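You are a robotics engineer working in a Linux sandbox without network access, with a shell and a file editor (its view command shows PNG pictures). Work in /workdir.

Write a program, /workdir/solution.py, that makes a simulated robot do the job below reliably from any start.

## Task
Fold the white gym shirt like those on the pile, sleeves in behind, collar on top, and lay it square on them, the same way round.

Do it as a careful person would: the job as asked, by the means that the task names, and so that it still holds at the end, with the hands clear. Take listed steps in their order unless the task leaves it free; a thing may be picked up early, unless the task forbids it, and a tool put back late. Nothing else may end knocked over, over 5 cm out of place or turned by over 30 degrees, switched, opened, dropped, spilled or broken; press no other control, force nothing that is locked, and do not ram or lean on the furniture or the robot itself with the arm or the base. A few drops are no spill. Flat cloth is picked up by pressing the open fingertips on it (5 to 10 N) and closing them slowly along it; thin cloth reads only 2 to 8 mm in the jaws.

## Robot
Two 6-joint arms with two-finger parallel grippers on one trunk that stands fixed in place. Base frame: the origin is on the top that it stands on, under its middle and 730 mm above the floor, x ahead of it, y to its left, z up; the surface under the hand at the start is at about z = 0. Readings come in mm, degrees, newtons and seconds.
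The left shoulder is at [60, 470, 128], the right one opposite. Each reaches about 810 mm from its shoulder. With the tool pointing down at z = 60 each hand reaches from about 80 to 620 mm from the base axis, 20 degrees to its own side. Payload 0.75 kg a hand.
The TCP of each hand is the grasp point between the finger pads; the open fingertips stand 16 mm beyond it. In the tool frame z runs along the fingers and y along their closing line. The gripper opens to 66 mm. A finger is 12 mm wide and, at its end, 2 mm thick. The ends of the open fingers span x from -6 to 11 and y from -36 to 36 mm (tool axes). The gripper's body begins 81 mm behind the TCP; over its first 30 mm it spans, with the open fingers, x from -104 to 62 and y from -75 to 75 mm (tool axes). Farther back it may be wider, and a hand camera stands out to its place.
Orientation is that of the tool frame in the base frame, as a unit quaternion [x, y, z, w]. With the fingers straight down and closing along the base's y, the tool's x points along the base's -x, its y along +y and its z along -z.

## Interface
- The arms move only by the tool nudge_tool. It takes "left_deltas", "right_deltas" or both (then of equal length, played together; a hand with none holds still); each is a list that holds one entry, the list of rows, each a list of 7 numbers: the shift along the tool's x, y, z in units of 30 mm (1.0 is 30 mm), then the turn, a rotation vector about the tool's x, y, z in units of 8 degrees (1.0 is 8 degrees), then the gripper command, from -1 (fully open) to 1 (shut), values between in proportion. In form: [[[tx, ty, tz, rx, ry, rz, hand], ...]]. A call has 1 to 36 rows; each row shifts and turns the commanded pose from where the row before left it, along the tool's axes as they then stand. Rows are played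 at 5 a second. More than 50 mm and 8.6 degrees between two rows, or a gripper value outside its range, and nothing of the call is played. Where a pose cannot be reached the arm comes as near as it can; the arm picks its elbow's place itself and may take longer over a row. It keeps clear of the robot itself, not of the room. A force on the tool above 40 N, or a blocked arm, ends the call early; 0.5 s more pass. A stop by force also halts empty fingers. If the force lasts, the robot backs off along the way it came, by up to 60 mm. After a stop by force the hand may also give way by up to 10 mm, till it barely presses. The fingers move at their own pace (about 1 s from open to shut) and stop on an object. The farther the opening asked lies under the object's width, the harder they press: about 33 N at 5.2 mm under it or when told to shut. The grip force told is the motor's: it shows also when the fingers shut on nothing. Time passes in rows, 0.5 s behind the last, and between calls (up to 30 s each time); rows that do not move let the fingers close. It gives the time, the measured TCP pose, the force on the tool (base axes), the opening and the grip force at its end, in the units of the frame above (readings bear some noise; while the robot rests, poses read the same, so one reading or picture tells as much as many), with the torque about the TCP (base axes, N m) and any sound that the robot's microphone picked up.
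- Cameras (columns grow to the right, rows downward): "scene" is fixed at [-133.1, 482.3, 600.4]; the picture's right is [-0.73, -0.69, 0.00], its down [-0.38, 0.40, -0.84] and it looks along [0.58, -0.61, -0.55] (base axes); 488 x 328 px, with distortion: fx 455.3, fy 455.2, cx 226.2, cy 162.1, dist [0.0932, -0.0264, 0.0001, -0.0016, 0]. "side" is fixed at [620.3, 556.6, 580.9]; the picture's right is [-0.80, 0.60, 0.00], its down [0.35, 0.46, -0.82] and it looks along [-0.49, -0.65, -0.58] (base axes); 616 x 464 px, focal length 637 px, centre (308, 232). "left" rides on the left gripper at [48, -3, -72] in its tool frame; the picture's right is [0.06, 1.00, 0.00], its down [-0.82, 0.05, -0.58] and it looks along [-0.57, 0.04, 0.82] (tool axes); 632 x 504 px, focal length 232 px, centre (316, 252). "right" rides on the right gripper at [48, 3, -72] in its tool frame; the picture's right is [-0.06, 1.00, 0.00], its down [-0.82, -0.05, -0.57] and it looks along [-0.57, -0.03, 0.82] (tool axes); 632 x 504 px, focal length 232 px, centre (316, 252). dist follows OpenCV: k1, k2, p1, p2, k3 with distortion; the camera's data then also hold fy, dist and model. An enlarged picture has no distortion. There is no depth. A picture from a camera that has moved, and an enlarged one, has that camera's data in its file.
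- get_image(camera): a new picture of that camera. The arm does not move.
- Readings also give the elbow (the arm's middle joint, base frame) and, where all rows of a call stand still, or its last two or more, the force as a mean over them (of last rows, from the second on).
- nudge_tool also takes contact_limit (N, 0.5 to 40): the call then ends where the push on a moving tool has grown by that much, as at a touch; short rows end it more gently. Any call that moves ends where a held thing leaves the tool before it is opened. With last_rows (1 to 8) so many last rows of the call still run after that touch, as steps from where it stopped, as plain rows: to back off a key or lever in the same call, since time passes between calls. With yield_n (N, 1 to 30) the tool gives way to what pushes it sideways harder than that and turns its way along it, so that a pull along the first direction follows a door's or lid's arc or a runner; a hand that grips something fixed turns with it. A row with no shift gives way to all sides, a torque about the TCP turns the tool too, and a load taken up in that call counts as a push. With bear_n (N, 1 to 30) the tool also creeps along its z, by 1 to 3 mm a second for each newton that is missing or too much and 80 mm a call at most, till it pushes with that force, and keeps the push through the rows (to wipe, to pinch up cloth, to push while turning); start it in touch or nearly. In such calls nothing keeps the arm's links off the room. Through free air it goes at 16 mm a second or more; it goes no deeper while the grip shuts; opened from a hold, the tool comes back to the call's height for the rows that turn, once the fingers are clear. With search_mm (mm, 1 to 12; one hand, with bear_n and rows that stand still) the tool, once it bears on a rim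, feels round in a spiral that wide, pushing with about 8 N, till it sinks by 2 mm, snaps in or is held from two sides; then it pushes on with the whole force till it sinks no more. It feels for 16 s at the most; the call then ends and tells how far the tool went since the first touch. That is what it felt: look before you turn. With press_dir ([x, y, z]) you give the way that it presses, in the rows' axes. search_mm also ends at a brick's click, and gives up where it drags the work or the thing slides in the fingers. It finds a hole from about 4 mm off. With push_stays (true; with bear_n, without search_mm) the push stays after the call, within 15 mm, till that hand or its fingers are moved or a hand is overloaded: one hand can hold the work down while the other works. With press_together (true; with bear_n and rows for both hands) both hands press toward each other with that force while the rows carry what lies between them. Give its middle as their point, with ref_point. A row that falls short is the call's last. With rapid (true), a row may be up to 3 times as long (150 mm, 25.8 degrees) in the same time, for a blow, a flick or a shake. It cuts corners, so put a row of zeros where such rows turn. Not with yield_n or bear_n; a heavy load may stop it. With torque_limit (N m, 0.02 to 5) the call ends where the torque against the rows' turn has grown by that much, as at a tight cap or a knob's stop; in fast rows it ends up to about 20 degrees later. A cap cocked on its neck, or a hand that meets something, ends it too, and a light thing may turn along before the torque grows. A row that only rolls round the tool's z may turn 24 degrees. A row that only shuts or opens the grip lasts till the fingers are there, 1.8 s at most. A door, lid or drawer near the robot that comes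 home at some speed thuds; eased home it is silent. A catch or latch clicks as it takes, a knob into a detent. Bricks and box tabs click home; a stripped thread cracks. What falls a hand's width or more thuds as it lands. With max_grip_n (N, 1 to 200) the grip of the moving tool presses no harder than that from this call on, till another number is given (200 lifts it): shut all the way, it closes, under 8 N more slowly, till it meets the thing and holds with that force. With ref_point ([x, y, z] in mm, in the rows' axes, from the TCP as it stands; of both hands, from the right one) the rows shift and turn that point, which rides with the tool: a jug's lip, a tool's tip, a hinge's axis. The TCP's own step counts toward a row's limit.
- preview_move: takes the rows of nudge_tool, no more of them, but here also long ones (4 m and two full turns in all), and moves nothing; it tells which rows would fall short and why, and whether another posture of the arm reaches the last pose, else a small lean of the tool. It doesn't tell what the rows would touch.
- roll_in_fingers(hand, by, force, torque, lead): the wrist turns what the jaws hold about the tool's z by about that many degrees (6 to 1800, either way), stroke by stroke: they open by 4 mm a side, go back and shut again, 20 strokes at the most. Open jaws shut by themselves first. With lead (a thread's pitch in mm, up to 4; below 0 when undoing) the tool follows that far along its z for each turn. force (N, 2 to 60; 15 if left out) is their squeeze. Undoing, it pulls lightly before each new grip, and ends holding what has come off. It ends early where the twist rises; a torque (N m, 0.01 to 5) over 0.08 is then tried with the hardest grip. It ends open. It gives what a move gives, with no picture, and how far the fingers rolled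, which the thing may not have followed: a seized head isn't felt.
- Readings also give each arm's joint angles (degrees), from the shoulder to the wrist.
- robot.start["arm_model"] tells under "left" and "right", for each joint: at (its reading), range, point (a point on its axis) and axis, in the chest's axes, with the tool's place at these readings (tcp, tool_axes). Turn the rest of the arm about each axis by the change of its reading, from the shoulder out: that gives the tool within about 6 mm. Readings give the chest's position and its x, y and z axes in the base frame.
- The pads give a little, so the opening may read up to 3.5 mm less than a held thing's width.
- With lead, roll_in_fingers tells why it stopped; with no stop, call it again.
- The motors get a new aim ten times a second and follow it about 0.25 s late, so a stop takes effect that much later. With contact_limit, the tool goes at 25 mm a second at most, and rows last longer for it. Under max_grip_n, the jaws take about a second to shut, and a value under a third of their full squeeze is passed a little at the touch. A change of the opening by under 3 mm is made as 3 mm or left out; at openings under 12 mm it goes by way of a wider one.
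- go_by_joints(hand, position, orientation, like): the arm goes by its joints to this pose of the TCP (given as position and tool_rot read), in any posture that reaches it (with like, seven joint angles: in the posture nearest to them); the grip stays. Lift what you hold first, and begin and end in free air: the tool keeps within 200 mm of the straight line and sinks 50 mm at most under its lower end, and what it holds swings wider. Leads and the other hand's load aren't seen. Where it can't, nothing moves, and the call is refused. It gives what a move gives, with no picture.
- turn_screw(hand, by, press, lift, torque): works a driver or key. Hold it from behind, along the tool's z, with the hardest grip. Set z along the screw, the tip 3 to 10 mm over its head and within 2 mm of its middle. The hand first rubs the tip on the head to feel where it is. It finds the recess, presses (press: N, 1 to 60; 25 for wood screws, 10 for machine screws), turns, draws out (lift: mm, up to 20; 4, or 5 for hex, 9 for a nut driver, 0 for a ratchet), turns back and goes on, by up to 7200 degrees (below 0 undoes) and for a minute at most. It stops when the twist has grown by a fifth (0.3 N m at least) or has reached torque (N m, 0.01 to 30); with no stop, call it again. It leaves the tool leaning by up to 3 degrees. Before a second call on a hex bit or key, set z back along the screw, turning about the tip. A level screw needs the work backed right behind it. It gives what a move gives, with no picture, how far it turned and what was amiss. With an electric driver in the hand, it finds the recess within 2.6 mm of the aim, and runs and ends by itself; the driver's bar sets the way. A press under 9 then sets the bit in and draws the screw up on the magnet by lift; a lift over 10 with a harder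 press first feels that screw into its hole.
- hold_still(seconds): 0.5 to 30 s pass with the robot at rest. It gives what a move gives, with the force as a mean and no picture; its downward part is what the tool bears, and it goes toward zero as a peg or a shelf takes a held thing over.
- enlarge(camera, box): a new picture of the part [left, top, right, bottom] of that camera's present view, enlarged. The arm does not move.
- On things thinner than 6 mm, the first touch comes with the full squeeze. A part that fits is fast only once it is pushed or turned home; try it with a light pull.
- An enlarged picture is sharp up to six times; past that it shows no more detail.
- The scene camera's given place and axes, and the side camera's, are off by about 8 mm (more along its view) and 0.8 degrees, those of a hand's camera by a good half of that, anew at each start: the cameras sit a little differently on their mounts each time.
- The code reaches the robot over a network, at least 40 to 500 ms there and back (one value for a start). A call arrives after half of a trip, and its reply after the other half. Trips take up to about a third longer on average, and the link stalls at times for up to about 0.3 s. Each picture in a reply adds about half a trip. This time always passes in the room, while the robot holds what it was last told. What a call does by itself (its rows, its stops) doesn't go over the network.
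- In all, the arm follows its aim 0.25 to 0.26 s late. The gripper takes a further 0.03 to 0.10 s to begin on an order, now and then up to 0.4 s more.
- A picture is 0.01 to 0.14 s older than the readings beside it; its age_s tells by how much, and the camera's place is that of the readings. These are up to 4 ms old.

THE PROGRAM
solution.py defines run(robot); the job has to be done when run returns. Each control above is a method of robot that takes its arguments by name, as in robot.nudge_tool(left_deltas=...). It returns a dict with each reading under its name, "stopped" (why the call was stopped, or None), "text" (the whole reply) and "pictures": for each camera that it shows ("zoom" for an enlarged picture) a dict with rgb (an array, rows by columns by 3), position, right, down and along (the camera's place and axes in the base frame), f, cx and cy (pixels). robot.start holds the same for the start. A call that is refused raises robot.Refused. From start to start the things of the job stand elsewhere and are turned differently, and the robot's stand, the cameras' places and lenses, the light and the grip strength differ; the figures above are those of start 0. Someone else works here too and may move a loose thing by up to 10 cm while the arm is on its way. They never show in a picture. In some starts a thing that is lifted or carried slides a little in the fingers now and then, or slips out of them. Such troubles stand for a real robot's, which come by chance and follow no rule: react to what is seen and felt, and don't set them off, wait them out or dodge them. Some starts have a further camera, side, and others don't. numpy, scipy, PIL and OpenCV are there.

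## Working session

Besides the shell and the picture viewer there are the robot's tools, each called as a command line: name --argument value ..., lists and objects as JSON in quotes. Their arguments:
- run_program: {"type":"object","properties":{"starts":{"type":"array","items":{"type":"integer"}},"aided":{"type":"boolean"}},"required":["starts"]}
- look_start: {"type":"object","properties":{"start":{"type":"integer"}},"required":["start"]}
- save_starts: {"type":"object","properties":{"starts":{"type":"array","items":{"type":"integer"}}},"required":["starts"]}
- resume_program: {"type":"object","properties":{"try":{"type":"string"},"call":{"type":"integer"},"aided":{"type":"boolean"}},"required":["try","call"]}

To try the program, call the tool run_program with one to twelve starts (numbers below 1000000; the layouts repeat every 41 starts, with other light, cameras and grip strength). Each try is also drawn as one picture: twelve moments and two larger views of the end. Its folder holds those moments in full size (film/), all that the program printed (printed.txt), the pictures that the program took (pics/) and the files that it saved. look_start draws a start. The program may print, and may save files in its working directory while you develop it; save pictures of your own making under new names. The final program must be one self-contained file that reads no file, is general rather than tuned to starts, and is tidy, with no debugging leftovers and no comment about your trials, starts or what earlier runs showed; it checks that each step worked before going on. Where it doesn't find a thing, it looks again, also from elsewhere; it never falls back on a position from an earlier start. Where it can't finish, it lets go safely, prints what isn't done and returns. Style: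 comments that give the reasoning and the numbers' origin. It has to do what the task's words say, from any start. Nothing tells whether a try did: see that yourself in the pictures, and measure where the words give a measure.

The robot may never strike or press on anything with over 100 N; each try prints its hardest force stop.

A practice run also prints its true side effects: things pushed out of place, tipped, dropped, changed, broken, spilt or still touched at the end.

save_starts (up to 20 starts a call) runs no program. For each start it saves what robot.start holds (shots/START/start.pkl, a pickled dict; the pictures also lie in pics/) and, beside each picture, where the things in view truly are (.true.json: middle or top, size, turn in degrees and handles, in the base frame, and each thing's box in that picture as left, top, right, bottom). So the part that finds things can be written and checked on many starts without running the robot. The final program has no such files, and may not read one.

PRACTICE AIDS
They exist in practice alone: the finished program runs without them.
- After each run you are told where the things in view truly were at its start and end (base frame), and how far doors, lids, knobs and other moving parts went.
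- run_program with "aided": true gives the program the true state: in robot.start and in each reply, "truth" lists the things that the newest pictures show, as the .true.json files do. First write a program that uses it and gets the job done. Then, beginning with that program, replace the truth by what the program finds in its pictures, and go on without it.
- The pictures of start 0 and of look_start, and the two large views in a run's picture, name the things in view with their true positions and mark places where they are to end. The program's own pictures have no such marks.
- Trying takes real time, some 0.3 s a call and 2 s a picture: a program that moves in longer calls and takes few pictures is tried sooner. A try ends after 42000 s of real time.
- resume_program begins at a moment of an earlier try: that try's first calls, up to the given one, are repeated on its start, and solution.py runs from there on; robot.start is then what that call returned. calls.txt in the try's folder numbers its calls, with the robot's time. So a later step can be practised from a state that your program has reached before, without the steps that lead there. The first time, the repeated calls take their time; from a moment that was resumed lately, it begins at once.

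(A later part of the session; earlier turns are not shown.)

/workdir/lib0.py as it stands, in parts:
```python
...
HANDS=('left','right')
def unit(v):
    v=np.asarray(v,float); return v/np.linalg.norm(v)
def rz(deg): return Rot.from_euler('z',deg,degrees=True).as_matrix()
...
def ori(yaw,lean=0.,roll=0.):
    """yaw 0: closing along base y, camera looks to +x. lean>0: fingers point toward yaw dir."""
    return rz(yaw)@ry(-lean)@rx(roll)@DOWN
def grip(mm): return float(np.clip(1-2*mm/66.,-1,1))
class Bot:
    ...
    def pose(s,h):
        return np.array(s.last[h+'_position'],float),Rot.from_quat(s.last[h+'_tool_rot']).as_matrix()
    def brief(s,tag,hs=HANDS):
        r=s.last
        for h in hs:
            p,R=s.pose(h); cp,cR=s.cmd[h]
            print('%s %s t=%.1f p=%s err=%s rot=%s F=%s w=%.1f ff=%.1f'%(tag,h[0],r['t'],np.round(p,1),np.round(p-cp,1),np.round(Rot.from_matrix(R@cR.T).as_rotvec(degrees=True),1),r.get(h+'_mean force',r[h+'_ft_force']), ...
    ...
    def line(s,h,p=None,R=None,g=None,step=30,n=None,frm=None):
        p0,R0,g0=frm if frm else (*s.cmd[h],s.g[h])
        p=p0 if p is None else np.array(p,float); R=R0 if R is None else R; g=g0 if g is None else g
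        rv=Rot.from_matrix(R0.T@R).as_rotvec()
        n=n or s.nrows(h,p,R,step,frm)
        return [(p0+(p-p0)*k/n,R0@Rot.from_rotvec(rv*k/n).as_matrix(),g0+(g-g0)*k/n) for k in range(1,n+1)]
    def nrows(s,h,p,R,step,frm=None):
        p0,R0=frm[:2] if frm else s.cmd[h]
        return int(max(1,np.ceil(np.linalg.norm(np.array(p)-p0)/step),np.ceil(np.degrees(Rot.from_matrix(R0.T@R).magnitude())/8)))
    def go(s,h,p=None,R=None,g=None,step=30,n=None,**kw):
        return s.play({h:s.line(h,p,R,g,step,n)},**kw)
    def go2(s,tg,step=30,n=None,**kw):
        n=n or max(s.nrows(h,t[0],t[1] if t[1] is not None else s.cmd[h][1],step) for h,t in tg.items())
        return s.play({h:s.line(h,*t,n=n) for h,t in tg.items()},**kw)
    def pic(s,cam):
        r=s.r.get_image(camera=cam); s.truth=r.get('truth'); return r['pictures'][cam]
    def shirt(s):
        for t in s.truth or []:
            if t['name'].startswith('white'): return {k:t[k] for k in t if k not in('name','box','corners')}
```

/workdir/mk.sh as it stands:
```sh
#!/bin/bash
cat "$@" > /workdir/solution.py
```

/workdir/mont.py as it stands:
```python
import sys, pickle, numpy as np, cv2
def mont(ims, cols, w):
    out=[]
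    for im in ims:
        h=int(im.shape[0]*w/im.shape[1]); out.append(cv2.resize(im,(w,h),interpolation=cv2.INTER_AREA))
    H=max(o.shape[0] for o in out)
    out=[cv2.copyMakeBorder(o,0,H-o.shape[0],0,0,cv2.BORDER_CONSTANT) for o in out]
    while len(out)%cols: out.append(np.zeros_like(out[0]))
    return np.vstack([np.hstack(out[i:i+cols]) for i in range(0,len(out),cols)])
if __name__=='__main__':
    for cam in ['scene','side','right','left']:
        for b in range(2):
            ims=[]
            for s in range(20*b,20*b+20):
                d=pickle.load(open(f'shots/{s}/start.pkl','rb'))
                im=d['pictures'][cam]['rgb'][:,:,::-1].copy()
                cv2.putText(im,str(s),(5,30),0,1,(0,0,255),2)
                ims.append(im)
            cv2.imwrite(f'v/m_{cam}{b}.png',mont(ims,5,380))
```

```bash
cd /workdir; d=$(ls -d runs/* | tail -1); cat $d/printed.txt; ls $d/pics | grep png
```

```text
r r t=2.1 p=[ 301.6 -245.8  248. ] err=[ 1.6  4.2 -2. ] rot=[-0.1  0.3 -0.1] F=[4.8, 3.4, 2.2] w=66.1 ff=0.1 
tiny r t=2.8 p=[ 301.7 -247.8  247.8] err=[ 0.7  2.2 -2.2] rot=[-0.1  0.3 -0.1] F=[3.0, 2.0, 0.3] w=66.1 ff=0.1 
tiny r t=3.6 p=[ 301.9 -248.2  247.8] err=[-0.1  1.8 -2.2] rot=[-0.1  0.3 -0.1] F=[2.3, 2.4, 0.6] w=66.1 ff=0.1 
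tiny r t=4.3 p=[ 302.4 -248.6  248.1] err=[-0.6  1.4 -1.9] rot=[-0.1  0.3 -0.1] F=[0.5, 0.6, -2.4] w=66.1 ff=0.1 
tiny r t=5.1 p=[ 302.5 -248.9  248.3] err=[-1.5  1.1 -1.7] rot=[-0.1  0.3 -0.1] F=[-1.8, -0.7, -3.8] w=66.1 ff=0.0 
tiny r t=5.8 p=[ 303.4 -249.8  248.4] err=[-1.6  0.2 -1.6] rot=[-0.1  0.3 -0.1] F=[0.0, -0.2, -2.2] w=66.1 ff=0.2 
tiny r t=6.6 p=[ 303.7 -249.9  248.6] err=[-2.3  0.1 -1.4] rot=[-0.   0.3 -0.1] F=[-1.7, -1.4, -3.3] w=66.1 ff=0.0 
tiny r t=7.4 p=[ 305.  -250.9  249.4] err=[-2.  -0.9 -0.6] rot=[-0.   0.2 -0.1] F=[-1.9, -1.7, -2.3] w=66.1 ff=0.1 
tiny r t=8.1 p=[ 305.4 -250.8  250.2] err=[-2.6 -0.8  0.2] rot=[ 0.1  0.1 -0.1] F=[-2.5, -1.5, -4.6] w=66.1 ff=0.0 
tiny r t=8.9 p=[ 306.5 -251.8  250.3] err=[-2.5 -1.8  0.3] rot=[ 0.2  0.1 -0.1] F=[-1.9, -1.3, -2.1] w=66.1 ff=0.1 
tiny r t=9.6 p=[ 306.9 -251.9  250.7] err=[-3.1 -1.9  0.7] rot=[ 0.2 -0.  -0.1] F=[-3.0, -2.1, -3.4] w=66.1 ff=0.1 
tiny r t=10.4 p=[ 307.6 -251.7  251.7] err=[-3.4 -1.7  1.7] rot=[ 0.3 -0.1 -0.1] F=[-3.4, -2.5, -3.6] w=66.1 ff=0.0 
tiny r t=11.1 p=[ 309.1 -251.9  253.3] err=[-2.9 -1.9  3.3] rot=[ 0.5 -0.3 -0.2] F=[-4.6, -3.3, -3.7] w=66.1 ff=0.0 
above l t=14.2 p=[162.1 255.7 101.8] err=[2.1 0.7 1.8] rot=[ 0.2 -0.7  0.1] F=[1.8, -0.5, -0.4] w=39.1 ff=0.0 
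above l t=15.6 p=[164.  252.9  45. ] err=[ 4.  -2.1  5. ] rot=[-0.2 -0.9  0.1] F=[1.3, -0.1, 3.2] w=39.1 ff=0.0 
down l t=16.8 p=[163.1 253.5  33.9] err=[ 3.1 -1.5  3.9] rot=[-0.1 -0.9  0.1] F=[0.1, -0.8, 3.6] w=39.1 ff=0.0 
down l t=18.0 p=[163.1 253.5  28.5] err=[ 3.1 -1.5  4.5] rot=[-0.2 -0.9  0.1] F=[0.4, -1.3, 3.4] w=39.1 ff=0.1 
down l t=19.1 p=[163.  254.1  23.9] err=[ 3.  -0.9  3.9] rot=[-0.2 -0.9  0.1] F=[0.5, -0.3, 2.7] w=39.1 ff=0.0 
down l t=20.3 p=[163.2 253.7  19.8] err=[ 3.2 -1.3  3.8] rot=[-0.1 -0.9  0.1] F=[1.0, -0.1, 2.6] w=39.1 ff=0.1 
down l t=21.4 p=[163.4 253.6  16.9] err=[ 3.4 -1.4  4.9] rot=[-0.2 -0.9  0.1] F=[0.0, -0.3, 5.2] w=39.1 ff=0.0 
down l t=22.6 p=[164.2 251.5  16. ] err=[ 4.2 -3.5  8. ] rot=[-0.8 -1.3  0.2] F=[-1.4, 4.9, 27.1] w=39.4 ff=0.5 
down l t=24.0 p=[164.4 251.1  16.4] err=[ 4.4 -3.9 12.4] rot=[-0.9 -1.4  0.3] F=[-0.3, 1.9, 7.8] w=39.4 ff=0.3 STOP stopped in row 3 (left hand): the force on the tool passed its limit at 50 N (the readings are from after the stop); the commanded pose is now the measured one
down l t=25.2 p=[165.1 250.3  16.8] err=[ 5.1 -4.7 16.8] rot=[-1.1 -1.5  0.2] F=[-1.7, 3.5, 13.1] w=39.4 ff=0.4 
shut l t=30.8 p=[166.  248.2  16.2] err=[ 6.  -6.8 16.2] rot=[-1.8 -1.7  0.3] F=[-0.43, 0.67, 11.92] w=3.2 ff=33.4 
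up l t=33.0 p=[161.4 254.1  66. ] err=[ 1.4 -0.9  6. ] rot=[ 0.1 -0.9  0.3] F=[0.1, -1.3, -4.6] w=3.2 ff=32.9 
{'centre': [350.0, 135.0, 6.0], 'top_z': 69.0, 'own_corners': [[112.0, -19.0, 2.0], [136.0, 265.0, 43.0], [466.0, 382.0, 2.0], [455.0, -119.0, 3.0]], 'lies_open': 1.0, 'neck': [553.0, 130.0, 2.0]}
up l t=35.0 p=[161.  200.6 131.5] err=[ 1.   0.6 11.5] rot=[-1.1 -1.3  0.3] F=[0.0, 4.6, -2.5] w=3.2 ff=33.3 
{'centre': [339.0, 128.0, 16.0], 'top_z': 135.0, 'own_corners': [[110.0, -23.0, 2.0], [136.0, 213.0, 109.0], [412.0, 368.0, 1.0], [457.0, -113.0, 2.0]], 'lies_open': 0.91, 'neck': [541.0, 141.0, 2.0]}
up l t=37.3 p=[163.5 131.   55.2] err=[ 3.5  1.  15.2] rot=[-0.7 -1.1  0.3] F=[-0.5, 4.2, 0.1] w=3.2 ff=33.2 
up l t=42.1 p=[200.6 197.4 253.5] err=[ 0.6 -2.6  3.5] rot=[ 0.3 -0.6  0.5] F=[0.3, -0.6, -3.8] w=39.7 ff=0.1 
{'centre': [339.0, 124.0, 4.0], 'top_z': 30.0, 'own_corners': [[109.0, -24.0, 2.0], [135.0, 157.0, 19.0], [407.0, 365.0, 2.0], [457.0, -113.0, 2.0]], 'lies_open': 0.88, 'neck': [541.0, 141.0, 2.0]}
000_left.png
000_right.png
000_scene.png
000_side.png
019_left.png
029_left.png
032_left.png
034_left.png
035_side.png
037_left.png
038_side.png
039_scene.png
044_left.png
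045_side.png
046_scene.png
```

```bash
cd /workdir; d=runs/005_start0; ls -l --time-style=full-iso $d $d/pics $d/film | cut -c24-120; cat $d/calls.txt | tr '\n' ';'; ps aux | head -30
```

```text
t     809 1970-01-01 00:00:00.000000000 +0000 calls.txt
t    4096 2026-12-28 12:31:08.262312528 +0000 film
t 1007745 1970-01-01 00:00:00.000000000 +0000 film.png
t    4096 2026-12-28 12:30:46.208283169 +0000 pics
t    3935 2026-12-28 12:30:46.214312528 +0000 printed.txt
t    4303 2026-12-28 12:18:30.359476267 +0000 solution.py



t 226944 1970-01-01 00:00:00.000000000 +0000 00_0s.png
t 191960 1970-01-01 00:00:00.000000000 +0000 01_5s.png
t 192553 1970-01-01 00:00:00.000000000 +0000 02_10s.png
t 192553 1970-01-01 00:00:00.000000000 +0000 03_10s.png
t 188113 1970-01-01 00:00:00.000000000 +0000 04_16s.png
t 186507 1970-01-01 00:00:00.000000000 +0000 05_21s.png
t 186514 1970-01-01 00:00:00.000000000 +0000 06_31s.png
t 203398 1970-01-01 00:00:00.000000000 +0000 07_35s.png
t 193819 1970-01-01 00:00:00.000000000 +0000 08_42s.png
t 193819 1970-01-01 00:00:00.000000000 +0000 09_42s.png
t 216405 1970-01-01 00:00:00.000000000 +0000 10_42s.png
t 216408 1970-01-01 00:00:00.000000000 +0000 11_42s.png



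t    194 1970-01-01 00:00:00.000000000 +0000 000_left.json
t 351935 1970-01-01 00:00:00.000000000 +0000 000_left.png
t    197 1970-01-01 00:00:00.000000000 +0000 000_right.json
t 417043 1970-01-01 00:00:00.000000000 +0000 000_right.png
t    276 1970-01-01 00:00:00.000000000 +0000 000_scene.json
t 238453 1970-01-01 00:00:00.000000000 +0000 000_scene.png
t    195 1970-01-01 00:00:00.000000000 +0000 000_side.json
t 395754 1970-01-01 00:00:00.000000000 +0000 000_side.png
t    195 1970-01-01 00:00:00.000000000 +0000 019_left.json
t 349593 1970-01-01 00:00:00.000000000 +0000 019_left.png
t    195 1970-01-01 00:00:00.000000000 +0000 029_left.json
t 346226 1970-01-01 00:00:00.000000000 +0000 029_left.png
t    195 1970-01-01 00:00:00.000000000 +0000 032_left.json
t 323032 1970-01-01 00:00:00.000000000 +0000 032_left.png
t    194 1970-01-01 00:00:00.000000000 +0000 034_left.json
t 331926 1970-01-01 00:00:00.000000000 +0000 034_left.png
t    195 1970-01-01 00:00:00.000000000 +0000 035_side.json
t 393053 1970-01-01 00:00:00.000000000 +0000 035_side.png
t    195 1970-01-01 00:00:00.000000000 +0000 037_left.json
t 336249 1970-01-01 00:00:00.000000000 +0000 037_left.png
t    195 1970-01-01 00:00:00.000000000 +0000 038_side.json
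t 386806 1970-01-01 00:00:00.000000000 +0000 038_side.png
t    276 1970-01-01 00:00:00.000000000 +0000 039_scene.json
t 232211 1970-01-01 00:00:00.000000000 +0000 039_scene.png
t    192 1970-01-01 00:00:00.000000000 +0000 044_left.json
t 347010 1970-01-01 00:00:00.000000000 +0000 044_left.png
t    195 1970-01-01 00:00:00.000000000 +0000 045_side.json
t 393813 1970-01-01 00:00:00.000000000 +0000 045_side.png
t    276 1970-01-01 00:00:00.000000000 +0000 046_scene.json
t 237300 1970-01-01 00:00:00.000000000 +0000 046_scene.png
1 2.1 s nudge_tool;2 2.8 s nudge_tool;3 3.6 s nudge_tool;4 4.3 s nudge_tool;5 5.1 s nudge_tool;6 5.8 s nudge_tool;7 6.6 s nudge_tool;8 7.4 s nudge_tool;9 8.1 s nudge_tool;10 8.9 s nudge_tool;11 9.6 s nudge_tool;12 10.4 s nudge_tool;13 11.1 s nudge_tool;14 14.2 s nudge_tool;15 15.6 s nudge_tool;16 15.6 s get_image;17 16.8 s nudge_tool;18 18.0 s nudge_tool;19 19.1 s nudge_tool;20 20.3 s nudge_tool;21 21.4 s nudge_tool;22 22.6 s nudge_tool;23 24.0 s nudge_tool;24 25.2 s nudge_tool;25 25.2 s get_image;26 30.8 s nudge_tool;27 30.9 s get_image;28 33.0 s nudge_tool;29 33.1 s get_image;30 33.2 s get_image;31 35.0 s nudge_tool;32 35.0 s get_image;33 35.1 s get_image;34 35.2 s get_image;35 37.3 s nudge_tool;36 39.1 s nudge_tool;37 42.1 s nudge_tool;38 42.1 s get_image;39 42.2 s get_image;40 42.3 s get_image;USER       PID %CPU %MEM    VSZ   RSS TTY      STAT START   TIME COMMAND
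root         1  0.2  0.2  61636 10836 ?        S<Ll 12:04   0:04 /process_api --firecracker-init --addr 0.0.0.0:2024 --max-ws-buffer-size 32768 --block-local-connections --log-vsock-port 5002 --control-vsock-port 5001 --listen-vsock-port 2024 --tcp-readiness-only --auth-required
root         2  0.0  0.0      0     0 ?        S    12:04   0:00 [kthreadd]
root         3  0.0  0.0      0     0 ?        S    12:04   0:00 [pool_workqueue_release]
root         4  0.0  0.0      0     0 ?        I<   12:04   0:00 [kworker/R-rcu_gp]
root         5  0.0  0.0      0     0 ?        I<   12:04   0:00 [kworker/R-sync_wq]
root         6  0.0  0.0      0     0 ?        I<   12:04   0:00 [kworker/R-kvfree_rcu_reclaim]
root         7  0.0  0.0      0     0 ?        I<   12:04   0:00 [kworker/R-slub_flushwq]
root         8  0.0  0.0      0     0 ?        I<   12:04   0:00 [kworker/R-netns]
root        10  0.0  0.0      0     0 ?        I<   12:04   0:00 [kworker/0:0H-kblockd]
root        11  0.0  0.0      0     0 ?        I    12:04   0:00 [kworker/0:1-mm_percpu_wq]
root        13  0.0  0.0      0     0 ?        I<   12:04   0:00 [kworker/R-mm_percpu_wq]
root        14  0.0  0.0      0     0 ?        S    12:04   0:00 [ksoftirqd/0]
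root        15  0.0  0.0      0     0 ?        I    12:04   0:00 [rcu_preempt]
root        16  0.0  0.0      0     0 ?        S    12:04   0:00 [rcu_exp_par_gp_kthread_worker/0]
root        17  0.0  0.0      0     0 ?        S    12:04   0:00 [rcu_exp_gp_kthread_worker]
root        18  0.0  0.0      0     0 ?        S    12:04   0:00 [migration/0]
root        19  0.0  0.0      0     0 ?        I<   12:04   0:00 [kworker/R-vmap_drain]
root        20  0.0  0.0      0     0 ?        I<   12:04   0:00 [kworker/R-vmap_drain_helpers]
root        21  0.0  0.0      0     0 ?        S    12:04   0:00 [cpuhp/0]
root        22  0.0  0.0      0     0 ?        S    12:04   0:00 [cpuhp/1]
root        23  0.0  0.0      0     0 ?        S    12:04   0:00 [migration/1]
root        24  0.0  0.0      0     0 ?        S    12:04   0:00 [ksoftirqd/1]
root        26  0.0  0.0      0     0 ?        I<   12:04   0:00 [kworker/1:0H-kblockd]
root        27  0.0  0.0      0     0 ?        S    12:04   0:00 [kdevtmpfs]
root        28  0.0  0.0      0     0 ?        I<   12:04   0:00 [kworker/R-inet_frag_wq]
root        29  0.0  0.0      0     0 ?        I    12:04   0:00 [rcu_tasks_kthread]
root        30  0.0  0.0      0     0 ?        I    12:04   0:00 [rcu_tasks_rude_kthread]
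root        31  0.0  0.0      0     0 ?        I<   12:04   0:00 [kworker/R-cgroup_pidlist_destroy]
root        32  0.0  0.0      0     0 ?        S    12:04   0:00 [kauditd]
```

```bash
cd /workdir; cat > show.py <<'E'
import sys,glob,cv2,os
from mont import mont
d=sys.argv[1]; pat=sys.argv[2] if len(sys.argv)>2 else '*'; cols=int(sys.argv[3]) if len(sys.argv)>3 else 3; w=int(sys.argv[4]) if len(sys.argv)>4 else 600
fs=[]
for p in pat.split(','): fs+=sorted(glob.glob(f'{d}/pics/{p}.png'))
fs=[f for f in fs if not os.path.basename(f).startswith('000') or '000' in pat]
ims=[]
for f in fs:
    im=cv2.imread(f); cv2.putText(im,os.path.basename(f)[:-4],(5,25),0,0.8,(0,0,255),2); ims.append(im)
cv2.imwrite('v/show.png',mont(ims,cols,w)); print(len(ims))
E
python3 show.py runs/005_start0 '*' 4 480
```

```text
11
```

View /workdir/v/show.png

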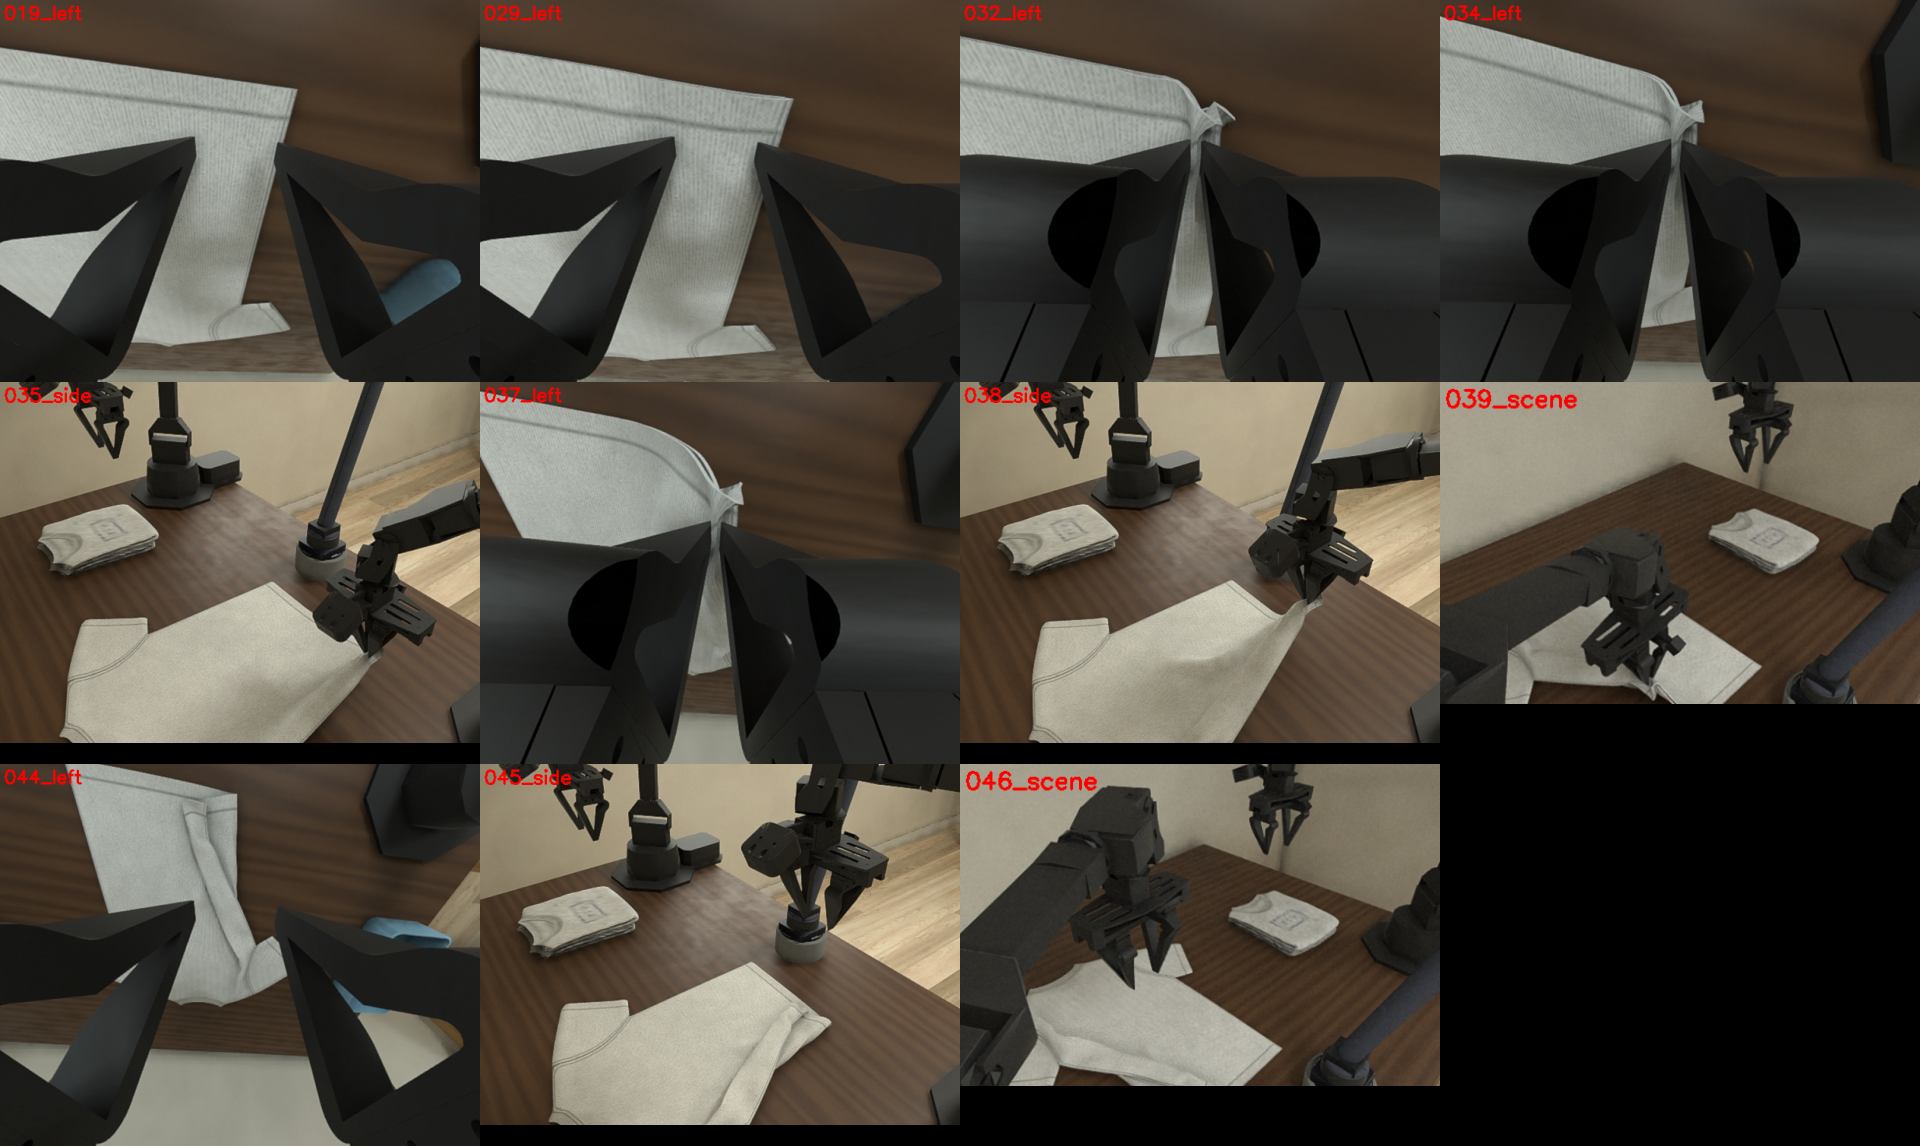

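```bash
cd /workdir; which gcc g++ cc clang tcc rustc; python3 -c "import numba" ; python3 -m pip list 2>/dev/null | head -40; cat > geo0.py <<'E'
import pickle, json, glob, numpy as np, cv2
from mont import mont
def project(c,P):
    d=np.asarray(P,float)-c['position']; z=d@c['along']; x=d@c['right']/z; y=d@c['down']/z
    if 'dist' in c:
        k1,k2,p1,p2,k3=c['dist']; r2=x*x+y*y; s=1+k1*r2+k2*r2*r2+k3*r2**3
        x,y=x*s+2*p1*x*y+p2*(r2+2*x*x),y*s+p1*(r2+2*y*y)+2*p2*x*y
        z=np.where(r2>1.2,-1,z)
    return np.stack([c['f']*x+c['cx'],c.get('fy',c['f'])*y+c['cy']],-1),z
def top(c,z=0,x0=-200,x1=900,y0=-850,y1=850,mm=2):
    xs=np.arange(x1,x0,-mm); ys=np.arange(y1,y0,-mm)
    X,Y=np.meshgrid(xs,ys,indexing='ij'); P=np.stack([X,Y,np.full_like(X,z)],-1).astype(float)
    uv,d=project(c,P); uv[d<=0]=-1
    im=cv2.remap(c['rgb'],uv[...,0].astype('f4'),uv[...,1].astype('f4'),cv2.INTER_LINEAR)[:,:,::-1].copy()
    for x in range(x0,x1,100): cv2.line(im,(0,int((x1-x)/mm)),(im.shape[1],int((x1-x)/mm)),(0,255,0) if x==0 else (0,120,0),1); cv2.putText(im,str(x),(2,int((x1-x)/mm)),0,.4,(0,0,255))
    for y in range(-800,801,100): cv2.line(im,(int((y1-y)/mm),0),(int((y1-y)/mm),im.shape[0]),(0,255,0) if y==0 else (0,120,0),1); cv2.putText(im,str(y),(int((y1-y)/mm),12),0,.4,(0,0,255))
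    return im
if __name__=='__main__':
    ims=[]
    for s,cam in [(2,'side'),(12,'scene'),(17,'scene'),(2,'scene')]:
        d=pickle.load(open(f'shots/{s}/start.pkl','rb')); ims.append(top(d['pictures'][cam]))
    cv2.imwrite('v/show.png',mont(ims,2,850))
E
python3 geo0.py
```

```text
which: no gcc in (/usr/local/sbin:/usr/local/bin:/usr/sbin:/usr/bin:/sbin:/bin)
which: no g++ in (/usr/local/sbin:/usr/local/bin:/usr/sbin:/usr/bin:/sbin:/bin)
which: no cc in (/usr/local/sbin:/usr/local/bin:/usr/sbin:/usr/bin:/sbin:/bin)
which: no clang in (/usr/local/sbin:/usr/local/bin:/usr/sbin:/usr/bin:/sbin:/bin)
which: no tcc in (/usr/local/sbin:/usr/local/bin:/usr/sbin:/usr/bin:/sbin:/bin)
which: no rustc in (/usr/local/sbin:/usr/local/bin:/usr/sbin:/usr/bin:/sbin:/bin)
Traceback (most recent call last):
  File "<string>", line 1, in <module>
    import numba
ModuleNotFoundError: No module named 'numba'
```

View /workdir/v/show.png

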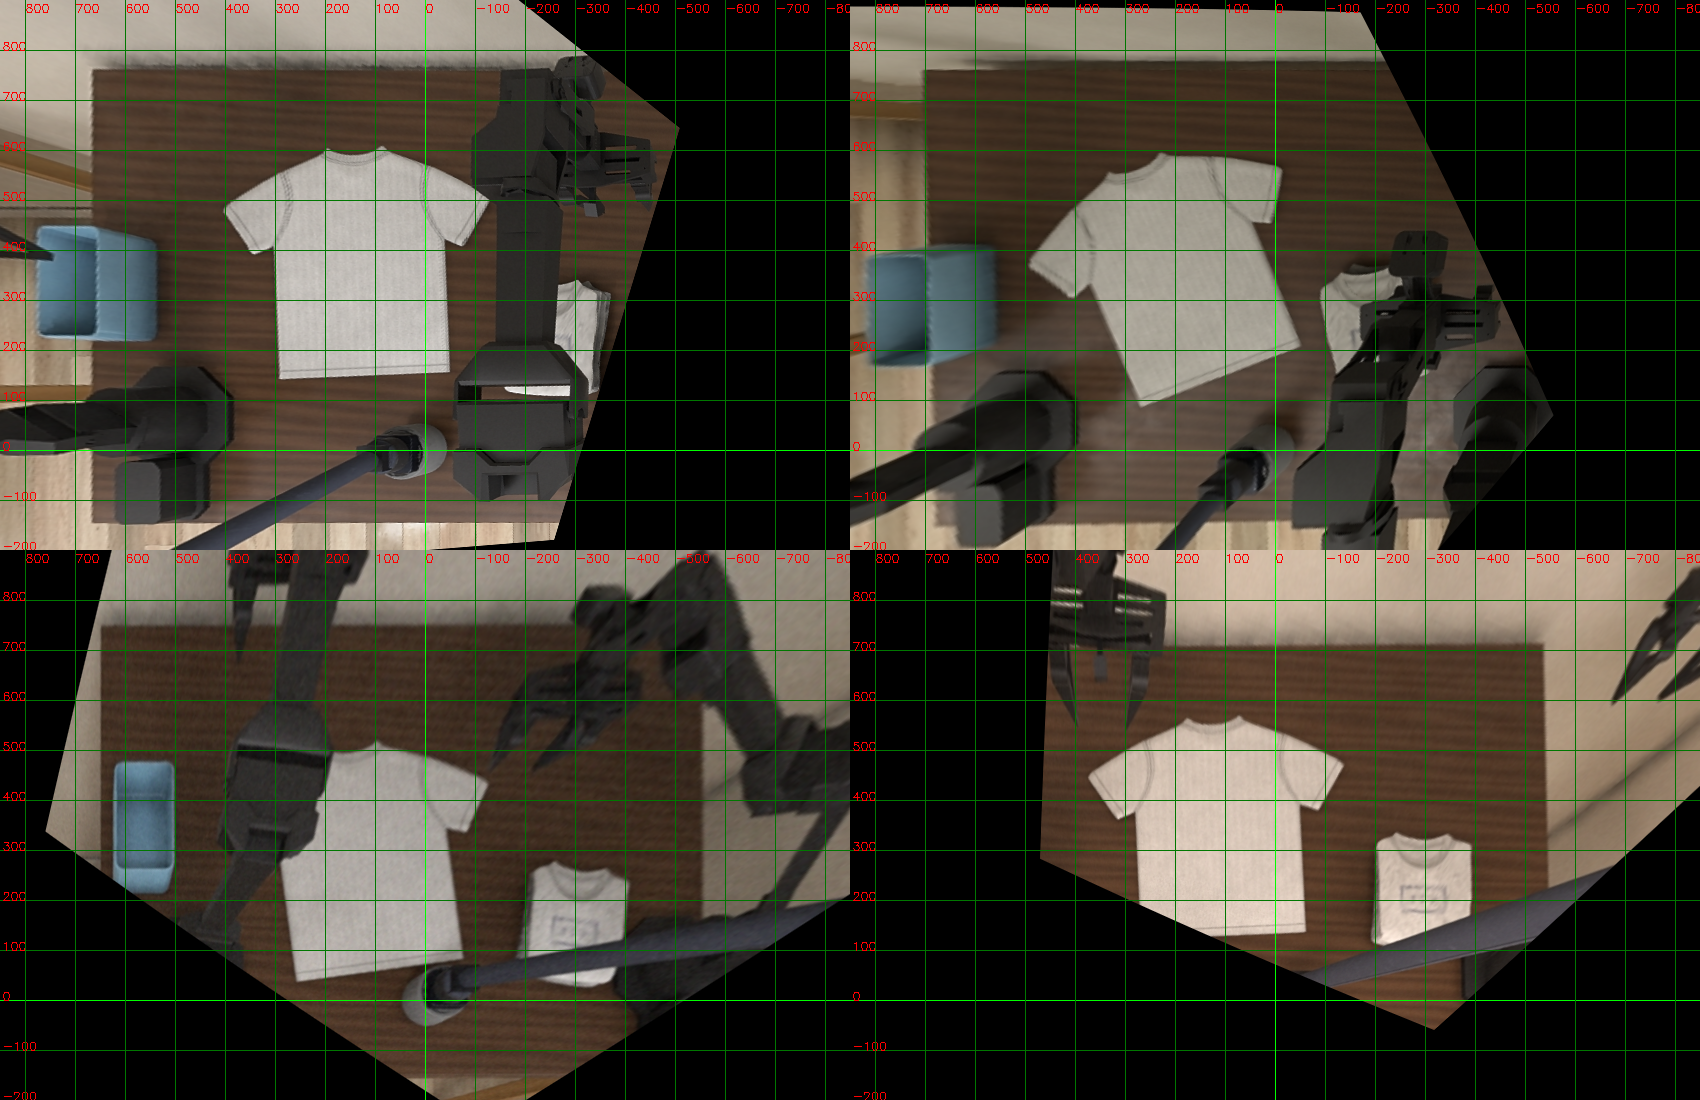

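save_starts --starts '[41,82,123,164,205,246]'

```text
shots/41: start.pkl, pics/000_scene.true.json, pics/000_right.true.json, pics/000_left.true.json, pics/000_side.true.json
shots/82: start.pkl, pics/000_scene.true.json, pics/000_right.true.json, pics/000_left.true.json, pics/000_side.true.json
shots/123: start.pkl, pics/000_scene.true.json, pics/000_right.true.json, pics/000_left.true.json, pics/000_side.true.json
shots/164: start.pkl, pics/000_scene.true.json, pics/000_right.true.json, pics/000_left.true.json, pics/000_side.true.json
shots/205: start.pkl, pics/000_scene.true.json, pics/000_right.true.json, pics/000_left.true.json, pics/000_side.true.json
shots/246: start.pkl, pics/000_scene.true.json, pics/000_right.true.json, pics/000_left.true.json, pics/000_side.true.json
```

```bash
cd /workdir; cat > geo1.py <<'E'
from geo0 import *
from scipy.optimize import least_squares
from scipy.spatial.transform import Rotation as Rot
def truth(s):
    return [t for f in glob.glob(f'shots/{s}/pics/*.true.json') for t in json.load(open(f))['things']]
s=2; d=pickle.load(open(f'shots/{s}/start.pkl','rb')); c=d['pictures']['side']
t=[t for t in truth(s) if 'neck' in t][0]
g=c['rgb'].min(2); m=(g>130).astype('u1')
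n,l=cv2.connectedComponents(m); uv,_=project(c,np.array(t['centre'],float)); m=(l==l[int(uv[1]),int(uv[0])]).astype('u1')
cs=max(cv2.findContours(m,cv2.RETR_EXTERNAL,cv2.CHAIN_APPROX_NONE)[0],key=len)[:,0].astype(float)
ap=cv2.approxPolyDP(cs.astype('f4'),2,True)[:,0]
oc=np.array(t['own_corners']); uv,_=project(c,oc); print(ap,uv)
src=np.array([ap[np.argmin(np.linalg.norm(ap-p,axis=1))] for p in uv],'f4')
dst=np.array([[0,-166.5],[0,166.5],[346,252.5],[346,-252.5]],'f4')
H=cv2.getPerspectiveTransform(src,dst); print(np.round(cv2.perspectiveTransform(ap[None],H)[0]))
M=np.array([[0,-1.5,450],[-1.5,0,750],[0,0,1]])@H
im=cv2.warpPerspective(c['rgb'][:,:,::-1],M,(900,800),flags=cv2.INTER_CUBIC)
z=cv2.imread('runs/004_start0/pics/011_right.png')[80:270,200:400]; z=cv2.resize(z[::-1,::-1],(842,800),interpolation=cv2.INTER_CUBIC)
cv2.imwrite('v/show.png',np.hstack([im,z]))
for s in [0,41,82,123,164,205,246]:
    d=pickle.load(open(f'shots/{s}/start.pkl','rb')); t=[t for t in truth(s) if 'neck' in t][0]
    print(s,d['left_position'],d['right_position'],d['pictures']['scene']['position'],d['pictures']['side']['position'],d['pictures']['left']['f'],t['centre'],t['neck'],[t['centre'] for t in truth(s) if 'folded' in t['name']][:1])
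E
python3 geo1.py
```

```text
[[412. 198.]
 [395. 186.]
 [390. 178.]
 [390. 168.]
 [377. 163.]
 [343. 141.]
 [312. 127.]
 [283. 146.]
 [294. 155.]
 [179. 180.]
 [212. 295.]
 [347. 259.]
 [351. 260.]
 [352. 275.]
 [354. 273.]
 [361. 277.]
 [408. 284.]
 [414. 255.]
 [414. 233.]
 [408. 231.]
 [413. 229.]
 [409. 209.]] [[209.60531992 298.87185336]
 [176.83452002 183.97196244]
 [313.64282178 131.46747648]
 [408.06100661 283.64576615]]
[[ 457.  -51.]
 [ 440.   -6.]
 [ 442.   21.]
 [ 456.   52.]
 [ 436.   77.]
 [ 396.  176.]
 [ 346.  252.]
 [ 256.  205.]
 [ 270.  165.]
 [   0.  166.]
 [  -0. -166.]
 [ 265. -163.]
 [ 271. -168.]
 [ 258. -202.]
 [ 264. -199.]
 [ 272. -211.]
 [ 346. -252.]
 [ 388. -194.]
 [ 415. -142.]
 [ 406. -134.]
 [ 418. -132.]
 [ 436.  -78.]]
0 [365.6, 338.7, 266.0] [349.4, -55.4, 205.7] [-133.1  482.3  600.4] [620.3 556.6 580.9] 231.9 [366.0, 122.0, 2.0] [569.0, 125.0, 2.0] [[324.0, -340.0, 31.0]]
41 [376.7, 347.7, 283.6] [343.6, -84.9, 206.4] [689.2 103.6 741.1] [  83.6 -243.1  741.7] 231.9 [366.0, 122.0, 2.0] [569.0, 125.0, 2.0] [[324.0, -340.0, 31.0]]
82 [300.1, 188.6, 251.1] [352.5, -31.0, 205.7] [629.2 204.2 708.3] [ 18.3 364.9 708.4] 231.9 [366.0, 122.0, 2.0] [569.0, 125.0, 2.0] [[324.0, -340.0, 31.0]]
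123 [312.0, 279.2, 311.2] [345.1, -78.7, 206.1] [  94.8 -311.7  672. ] [684.   98.7 702.1] 231.9 [366.0, 122.0, 2.0] [569.0, 125.0, 2.0] [[324.0, -340.0, 31.0]]
164 [392.8, 260.2, 207.6] [353.3, -21.7, 204.8] [672.8 431.9 586.9] [-169.5  372.3  587.6] 231.9 [366.0, 122.0, 2.0] [569.0, 125.0, 2.0] [[324.0, -340.0, 31.0]]
205 [363.0, 304.4, 249.4] [350.0, -52.9, 206.0] [  37.3 -304.5  609.5] [-103.6  330.   673.8] 231.9 [366.0, 122.0, 2.0] [569.0, 125.0, 2.0] [[324.0, -340.0, 31.0]]
246 [348.4, 231.5, 207.8] [350.5, -49.9, 205.8] [657.4 397.8 603.8] [  -1.5 -394.9  514.5] 231.9 [366.0, 122.0, 2.0] [569.0, 125.0, 2.0] [[324.0, -340.0, 31.0]]
```

View /workdir/v/show.png

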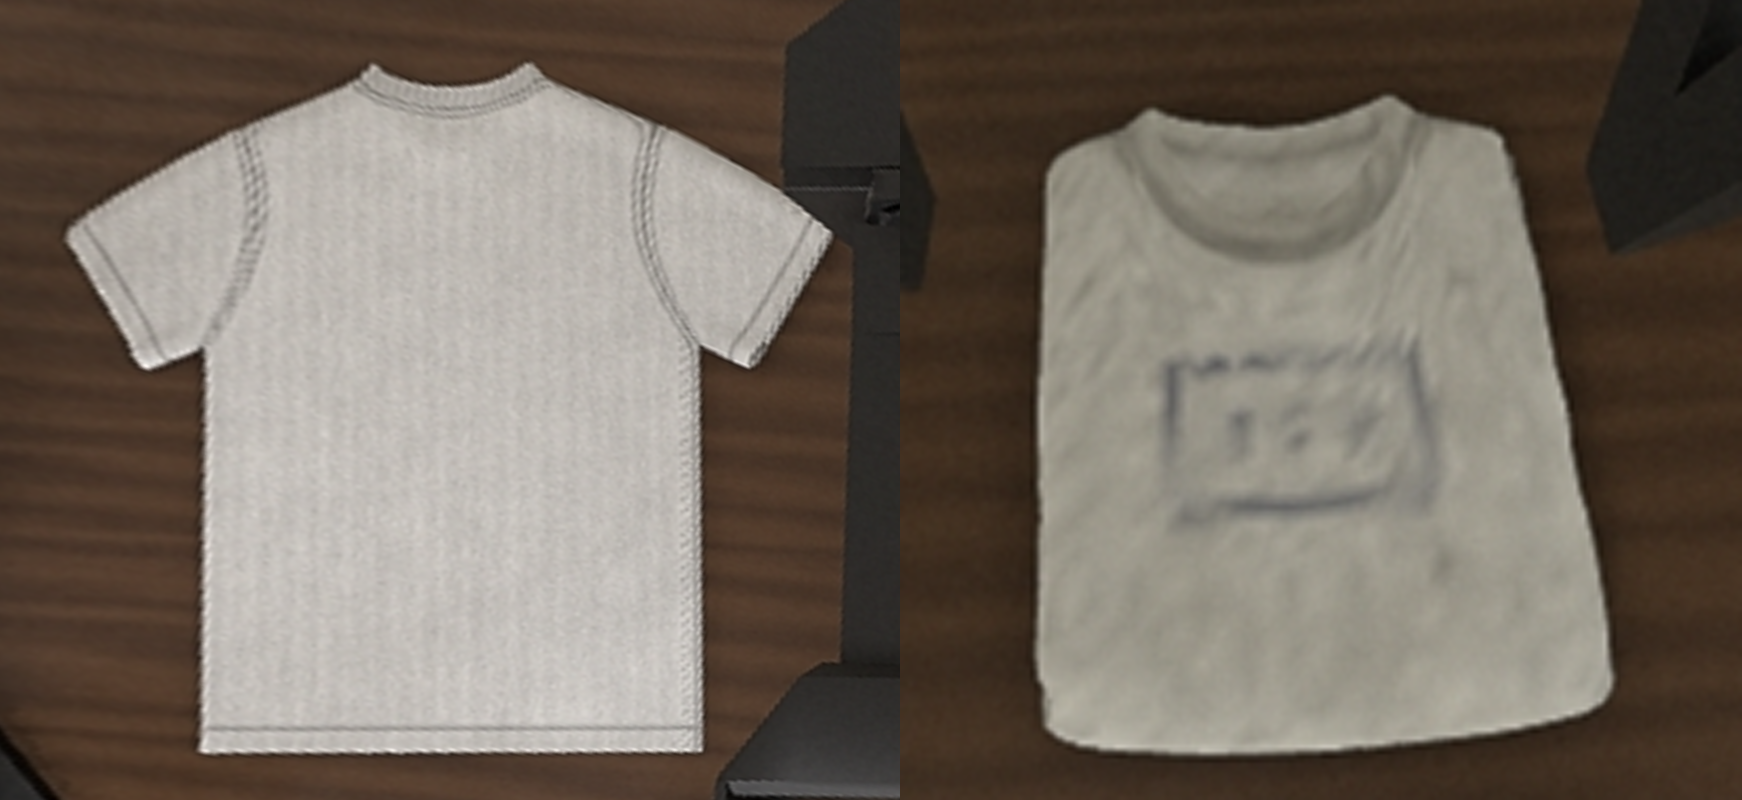

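```bash
cd /workdir; cat > lib1.py <<'E'
TIP=15.
T0=[time.time()]
def zax(R): return R[:,2]
def tcp_of(tip,R): return np.array(tip,float)-TIP*R[:,2]
class Exp(Bot):
    def __init__(s,robot):
        super().__init__(robot); s.truth=robot.start.get('truth'); s.z0={'left':2.,'right':2.}
    def play(s,paths,**kw):
        t=time.time(); t0=s.last.get('t',0); r=super().play(paths,**kw)
        print('   [call sim %.1f wall %.0f]'%(r['t']-t0,time.time()-t),[l for l in r['text'].split('\n') if not l.startswith(('left_','right_','chest','t:','left joints','right joints'))])
        return r
    def resync(s,h):
        s.cmd[h]=(s.pose(h)[0],s.cmd[h][1])
    def tip(s,h):
        p,R=s.pose(h); return p+TIP*R[:,2]
    def poly(s,h,pts,step=30):
        """pts: (tip,R,g,n)"""
        out=[]; frm=(*s.cmd[h],s.g[h])
        for tip,R,g,n in pts:
            R=frm[1] if R is None else R
            p=frm[0] if tip is None else tcp_of(tip,R)
            seg=s.line(h,p,R,g,step,max(n or 0,s.nrows(h,p,R,48,frm)) if n else None,frm); out+=seg; frm=seg[-1]
        return out
    def hover(s,tg,open_mm,zs=70):
        paths={}
        for h,(xy,R) in tg.items():
            paths[h]=s.poly(h,[([*xy,zs],R,grip(open_mm),None)],45)
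        n=max(map(len,paths.values()))
        for h,(xy,R) in tg.items():
            paths[h]=s.poly(h,[([*xy,zs],R,grip(open_mm),n),([*xy,25],R,None,2),([*xy,8],R,None,2)])
        s.play(paths); s.brief('hover',tg)
    def press(s,hs,n=5,force=6):
        R=s.cmd[hs[0]][1]
        s.play({h:[(*s.cmd[h],s.g[h])]*n for h in hs},bear_n=force); s.brief('press',hs)
    def shut(s,hs,n=3,force=6):
        s.play({h:s.line(h,g=1,n=n) for h in hs},bear_n=force); s.brief('shut',hs)
        for h in hs: s.resync(h)
    def look(s,cams=('scene','side')):
        for c in cams: s.pic(c)
        print(s.shirt())
def frame(t):
    oc=np.array(t['own_corners'])[:,:2]; o=(oc[0]+oc[1])/2; a=unit((oc[2]+oc[3])/2-o); n=np.array([-a[1],a[0]])
    return (lambda u,v:o+u*a+v*n),np.degrees(np.arctan2(a[1],a[0]))
def arc(b,h,p0,p1,height,R1,n,zend=14):
    R0=b.cmd[h][1]; rv=Rot.from_matrix(R0.T@R1).as_rotvec(); pts=[]
    for k in range(1,n+1):
        f=k/n; a=np.pi*f; w=0.5*(1-np.cos(a))*0.6+0.4*f
        pts.append(([*(p0+(p1-p0)*w),2+(zend-2)*w+height*np.sin(a)],R0@Rot.from_rotvec(rv*f).as_matrix(),None,1))
    return pts
def release(b,h,tip,R,op=30,back=50):
    tip=np.array(tip,float)
    return [(None,None,None,1),(None,None,grip(op),1),(tip-R[:,2]*25,None,None,2),(tip-R[:,2]*back+[0,0,30],None,None,2)]
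E
cat > e2.py <<'E'
def fold1(b,h,p0,p1,R0,R1,height,op=30,n=12,tag=''):
    b.hover({h:(p0,R0)},op); b.press([h]); b.shut([h]); b.pic(h)
    p0m=b.tip(h)[:2]
    b.play({h:b.poly(h,arc(b,h,p0m,p1,height,R1,n))}); b.brief('over',[h]); b.look(('scene','side',h))
    b.play({h:b.poly(h,release(b,h,[*p1,14],R1))}); b.brief('rel',[h])
    b.look()
def run(robot):
    print('wall',time.time())
    b=Exp(robot); P,ang=frame(b.shirt()); key=round(robot.start['pictures']['scene']['position'][0])
    L,Rr='left','right'
    if key==689:
        b.go(Rr,[300,-330,220],ori(0),step=45)
        fold1(b,L,P(272,200),P(272,-12),ori(ang),ori(ang,0,40),70)
        fold1(b,L,P(20,155),P(20,33),ori(ang),ori(ang,0,40),40,n=8)
        b.go(L,[200,350,280],ori(-30),-1,step=45); b.look(('scene','side',L))
    if key==629:
        b.go(Rr,[300,-330,220],ori(0),step=45)
        fold1(b,L,P(335,235),P(335,-47),ori(ang+90,20),ori(ang+90,-20),95,n=14)
        b.go(L,[200,350,280],ori(-30),-1,step=45); b.look(('scene','side',L))
    if key==95:
        a0={L:P(330,110),Rr:P(70,-110)}
        Rs={L:ori(-30),Rr:ori(45)}
        b.hover({h:(a0[h],Rs[h]) for h in HANDS},40); b.press(HANDS,force=3)
        for h in HANDS: b.resync(h)
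        c=P(200,0); paths={}
        for h in HANDS:
            p,R=b.cmd[h]; paths[h]=[]
            for k in range(1,16):
                Q=rz(45*k/15); paths[h].append((Q@(p-[*c,0])+[*c,0]+np.array([20,20,0])*k/15,Q@R,b.g[h]))
        b.play(paths,bear_n=3); b.brief('slid'); b.look()
        for h in HANDS: b.resync(h)
        b.go2({h:(b.cmd[h][0]+[0,0,100],None) for h in HANDS},step=45); b.brief('up'); b.look(('scene','side',L,Rr))
    print('wall',time.time())
E
./mk.sh lib0.py lib1.py e2.py; python3 -c "
exec(open('solution.py').read())
print(ori(0,0,40)[:,2], ori(90,20)[:,2])"
```

```text
[ 0.          0.64278761 -0.76604444] [ 7.59437276e-17  3.42020143e-01 -9.39692621e-01]
```

```bash
cd /workdir; sed -i 's/ori(ang,0,40),70/ori(ang,0,32),70/' e2.py; ./mk.sh lib0.py lib1.py e2.py
```

```text
(no output)
```

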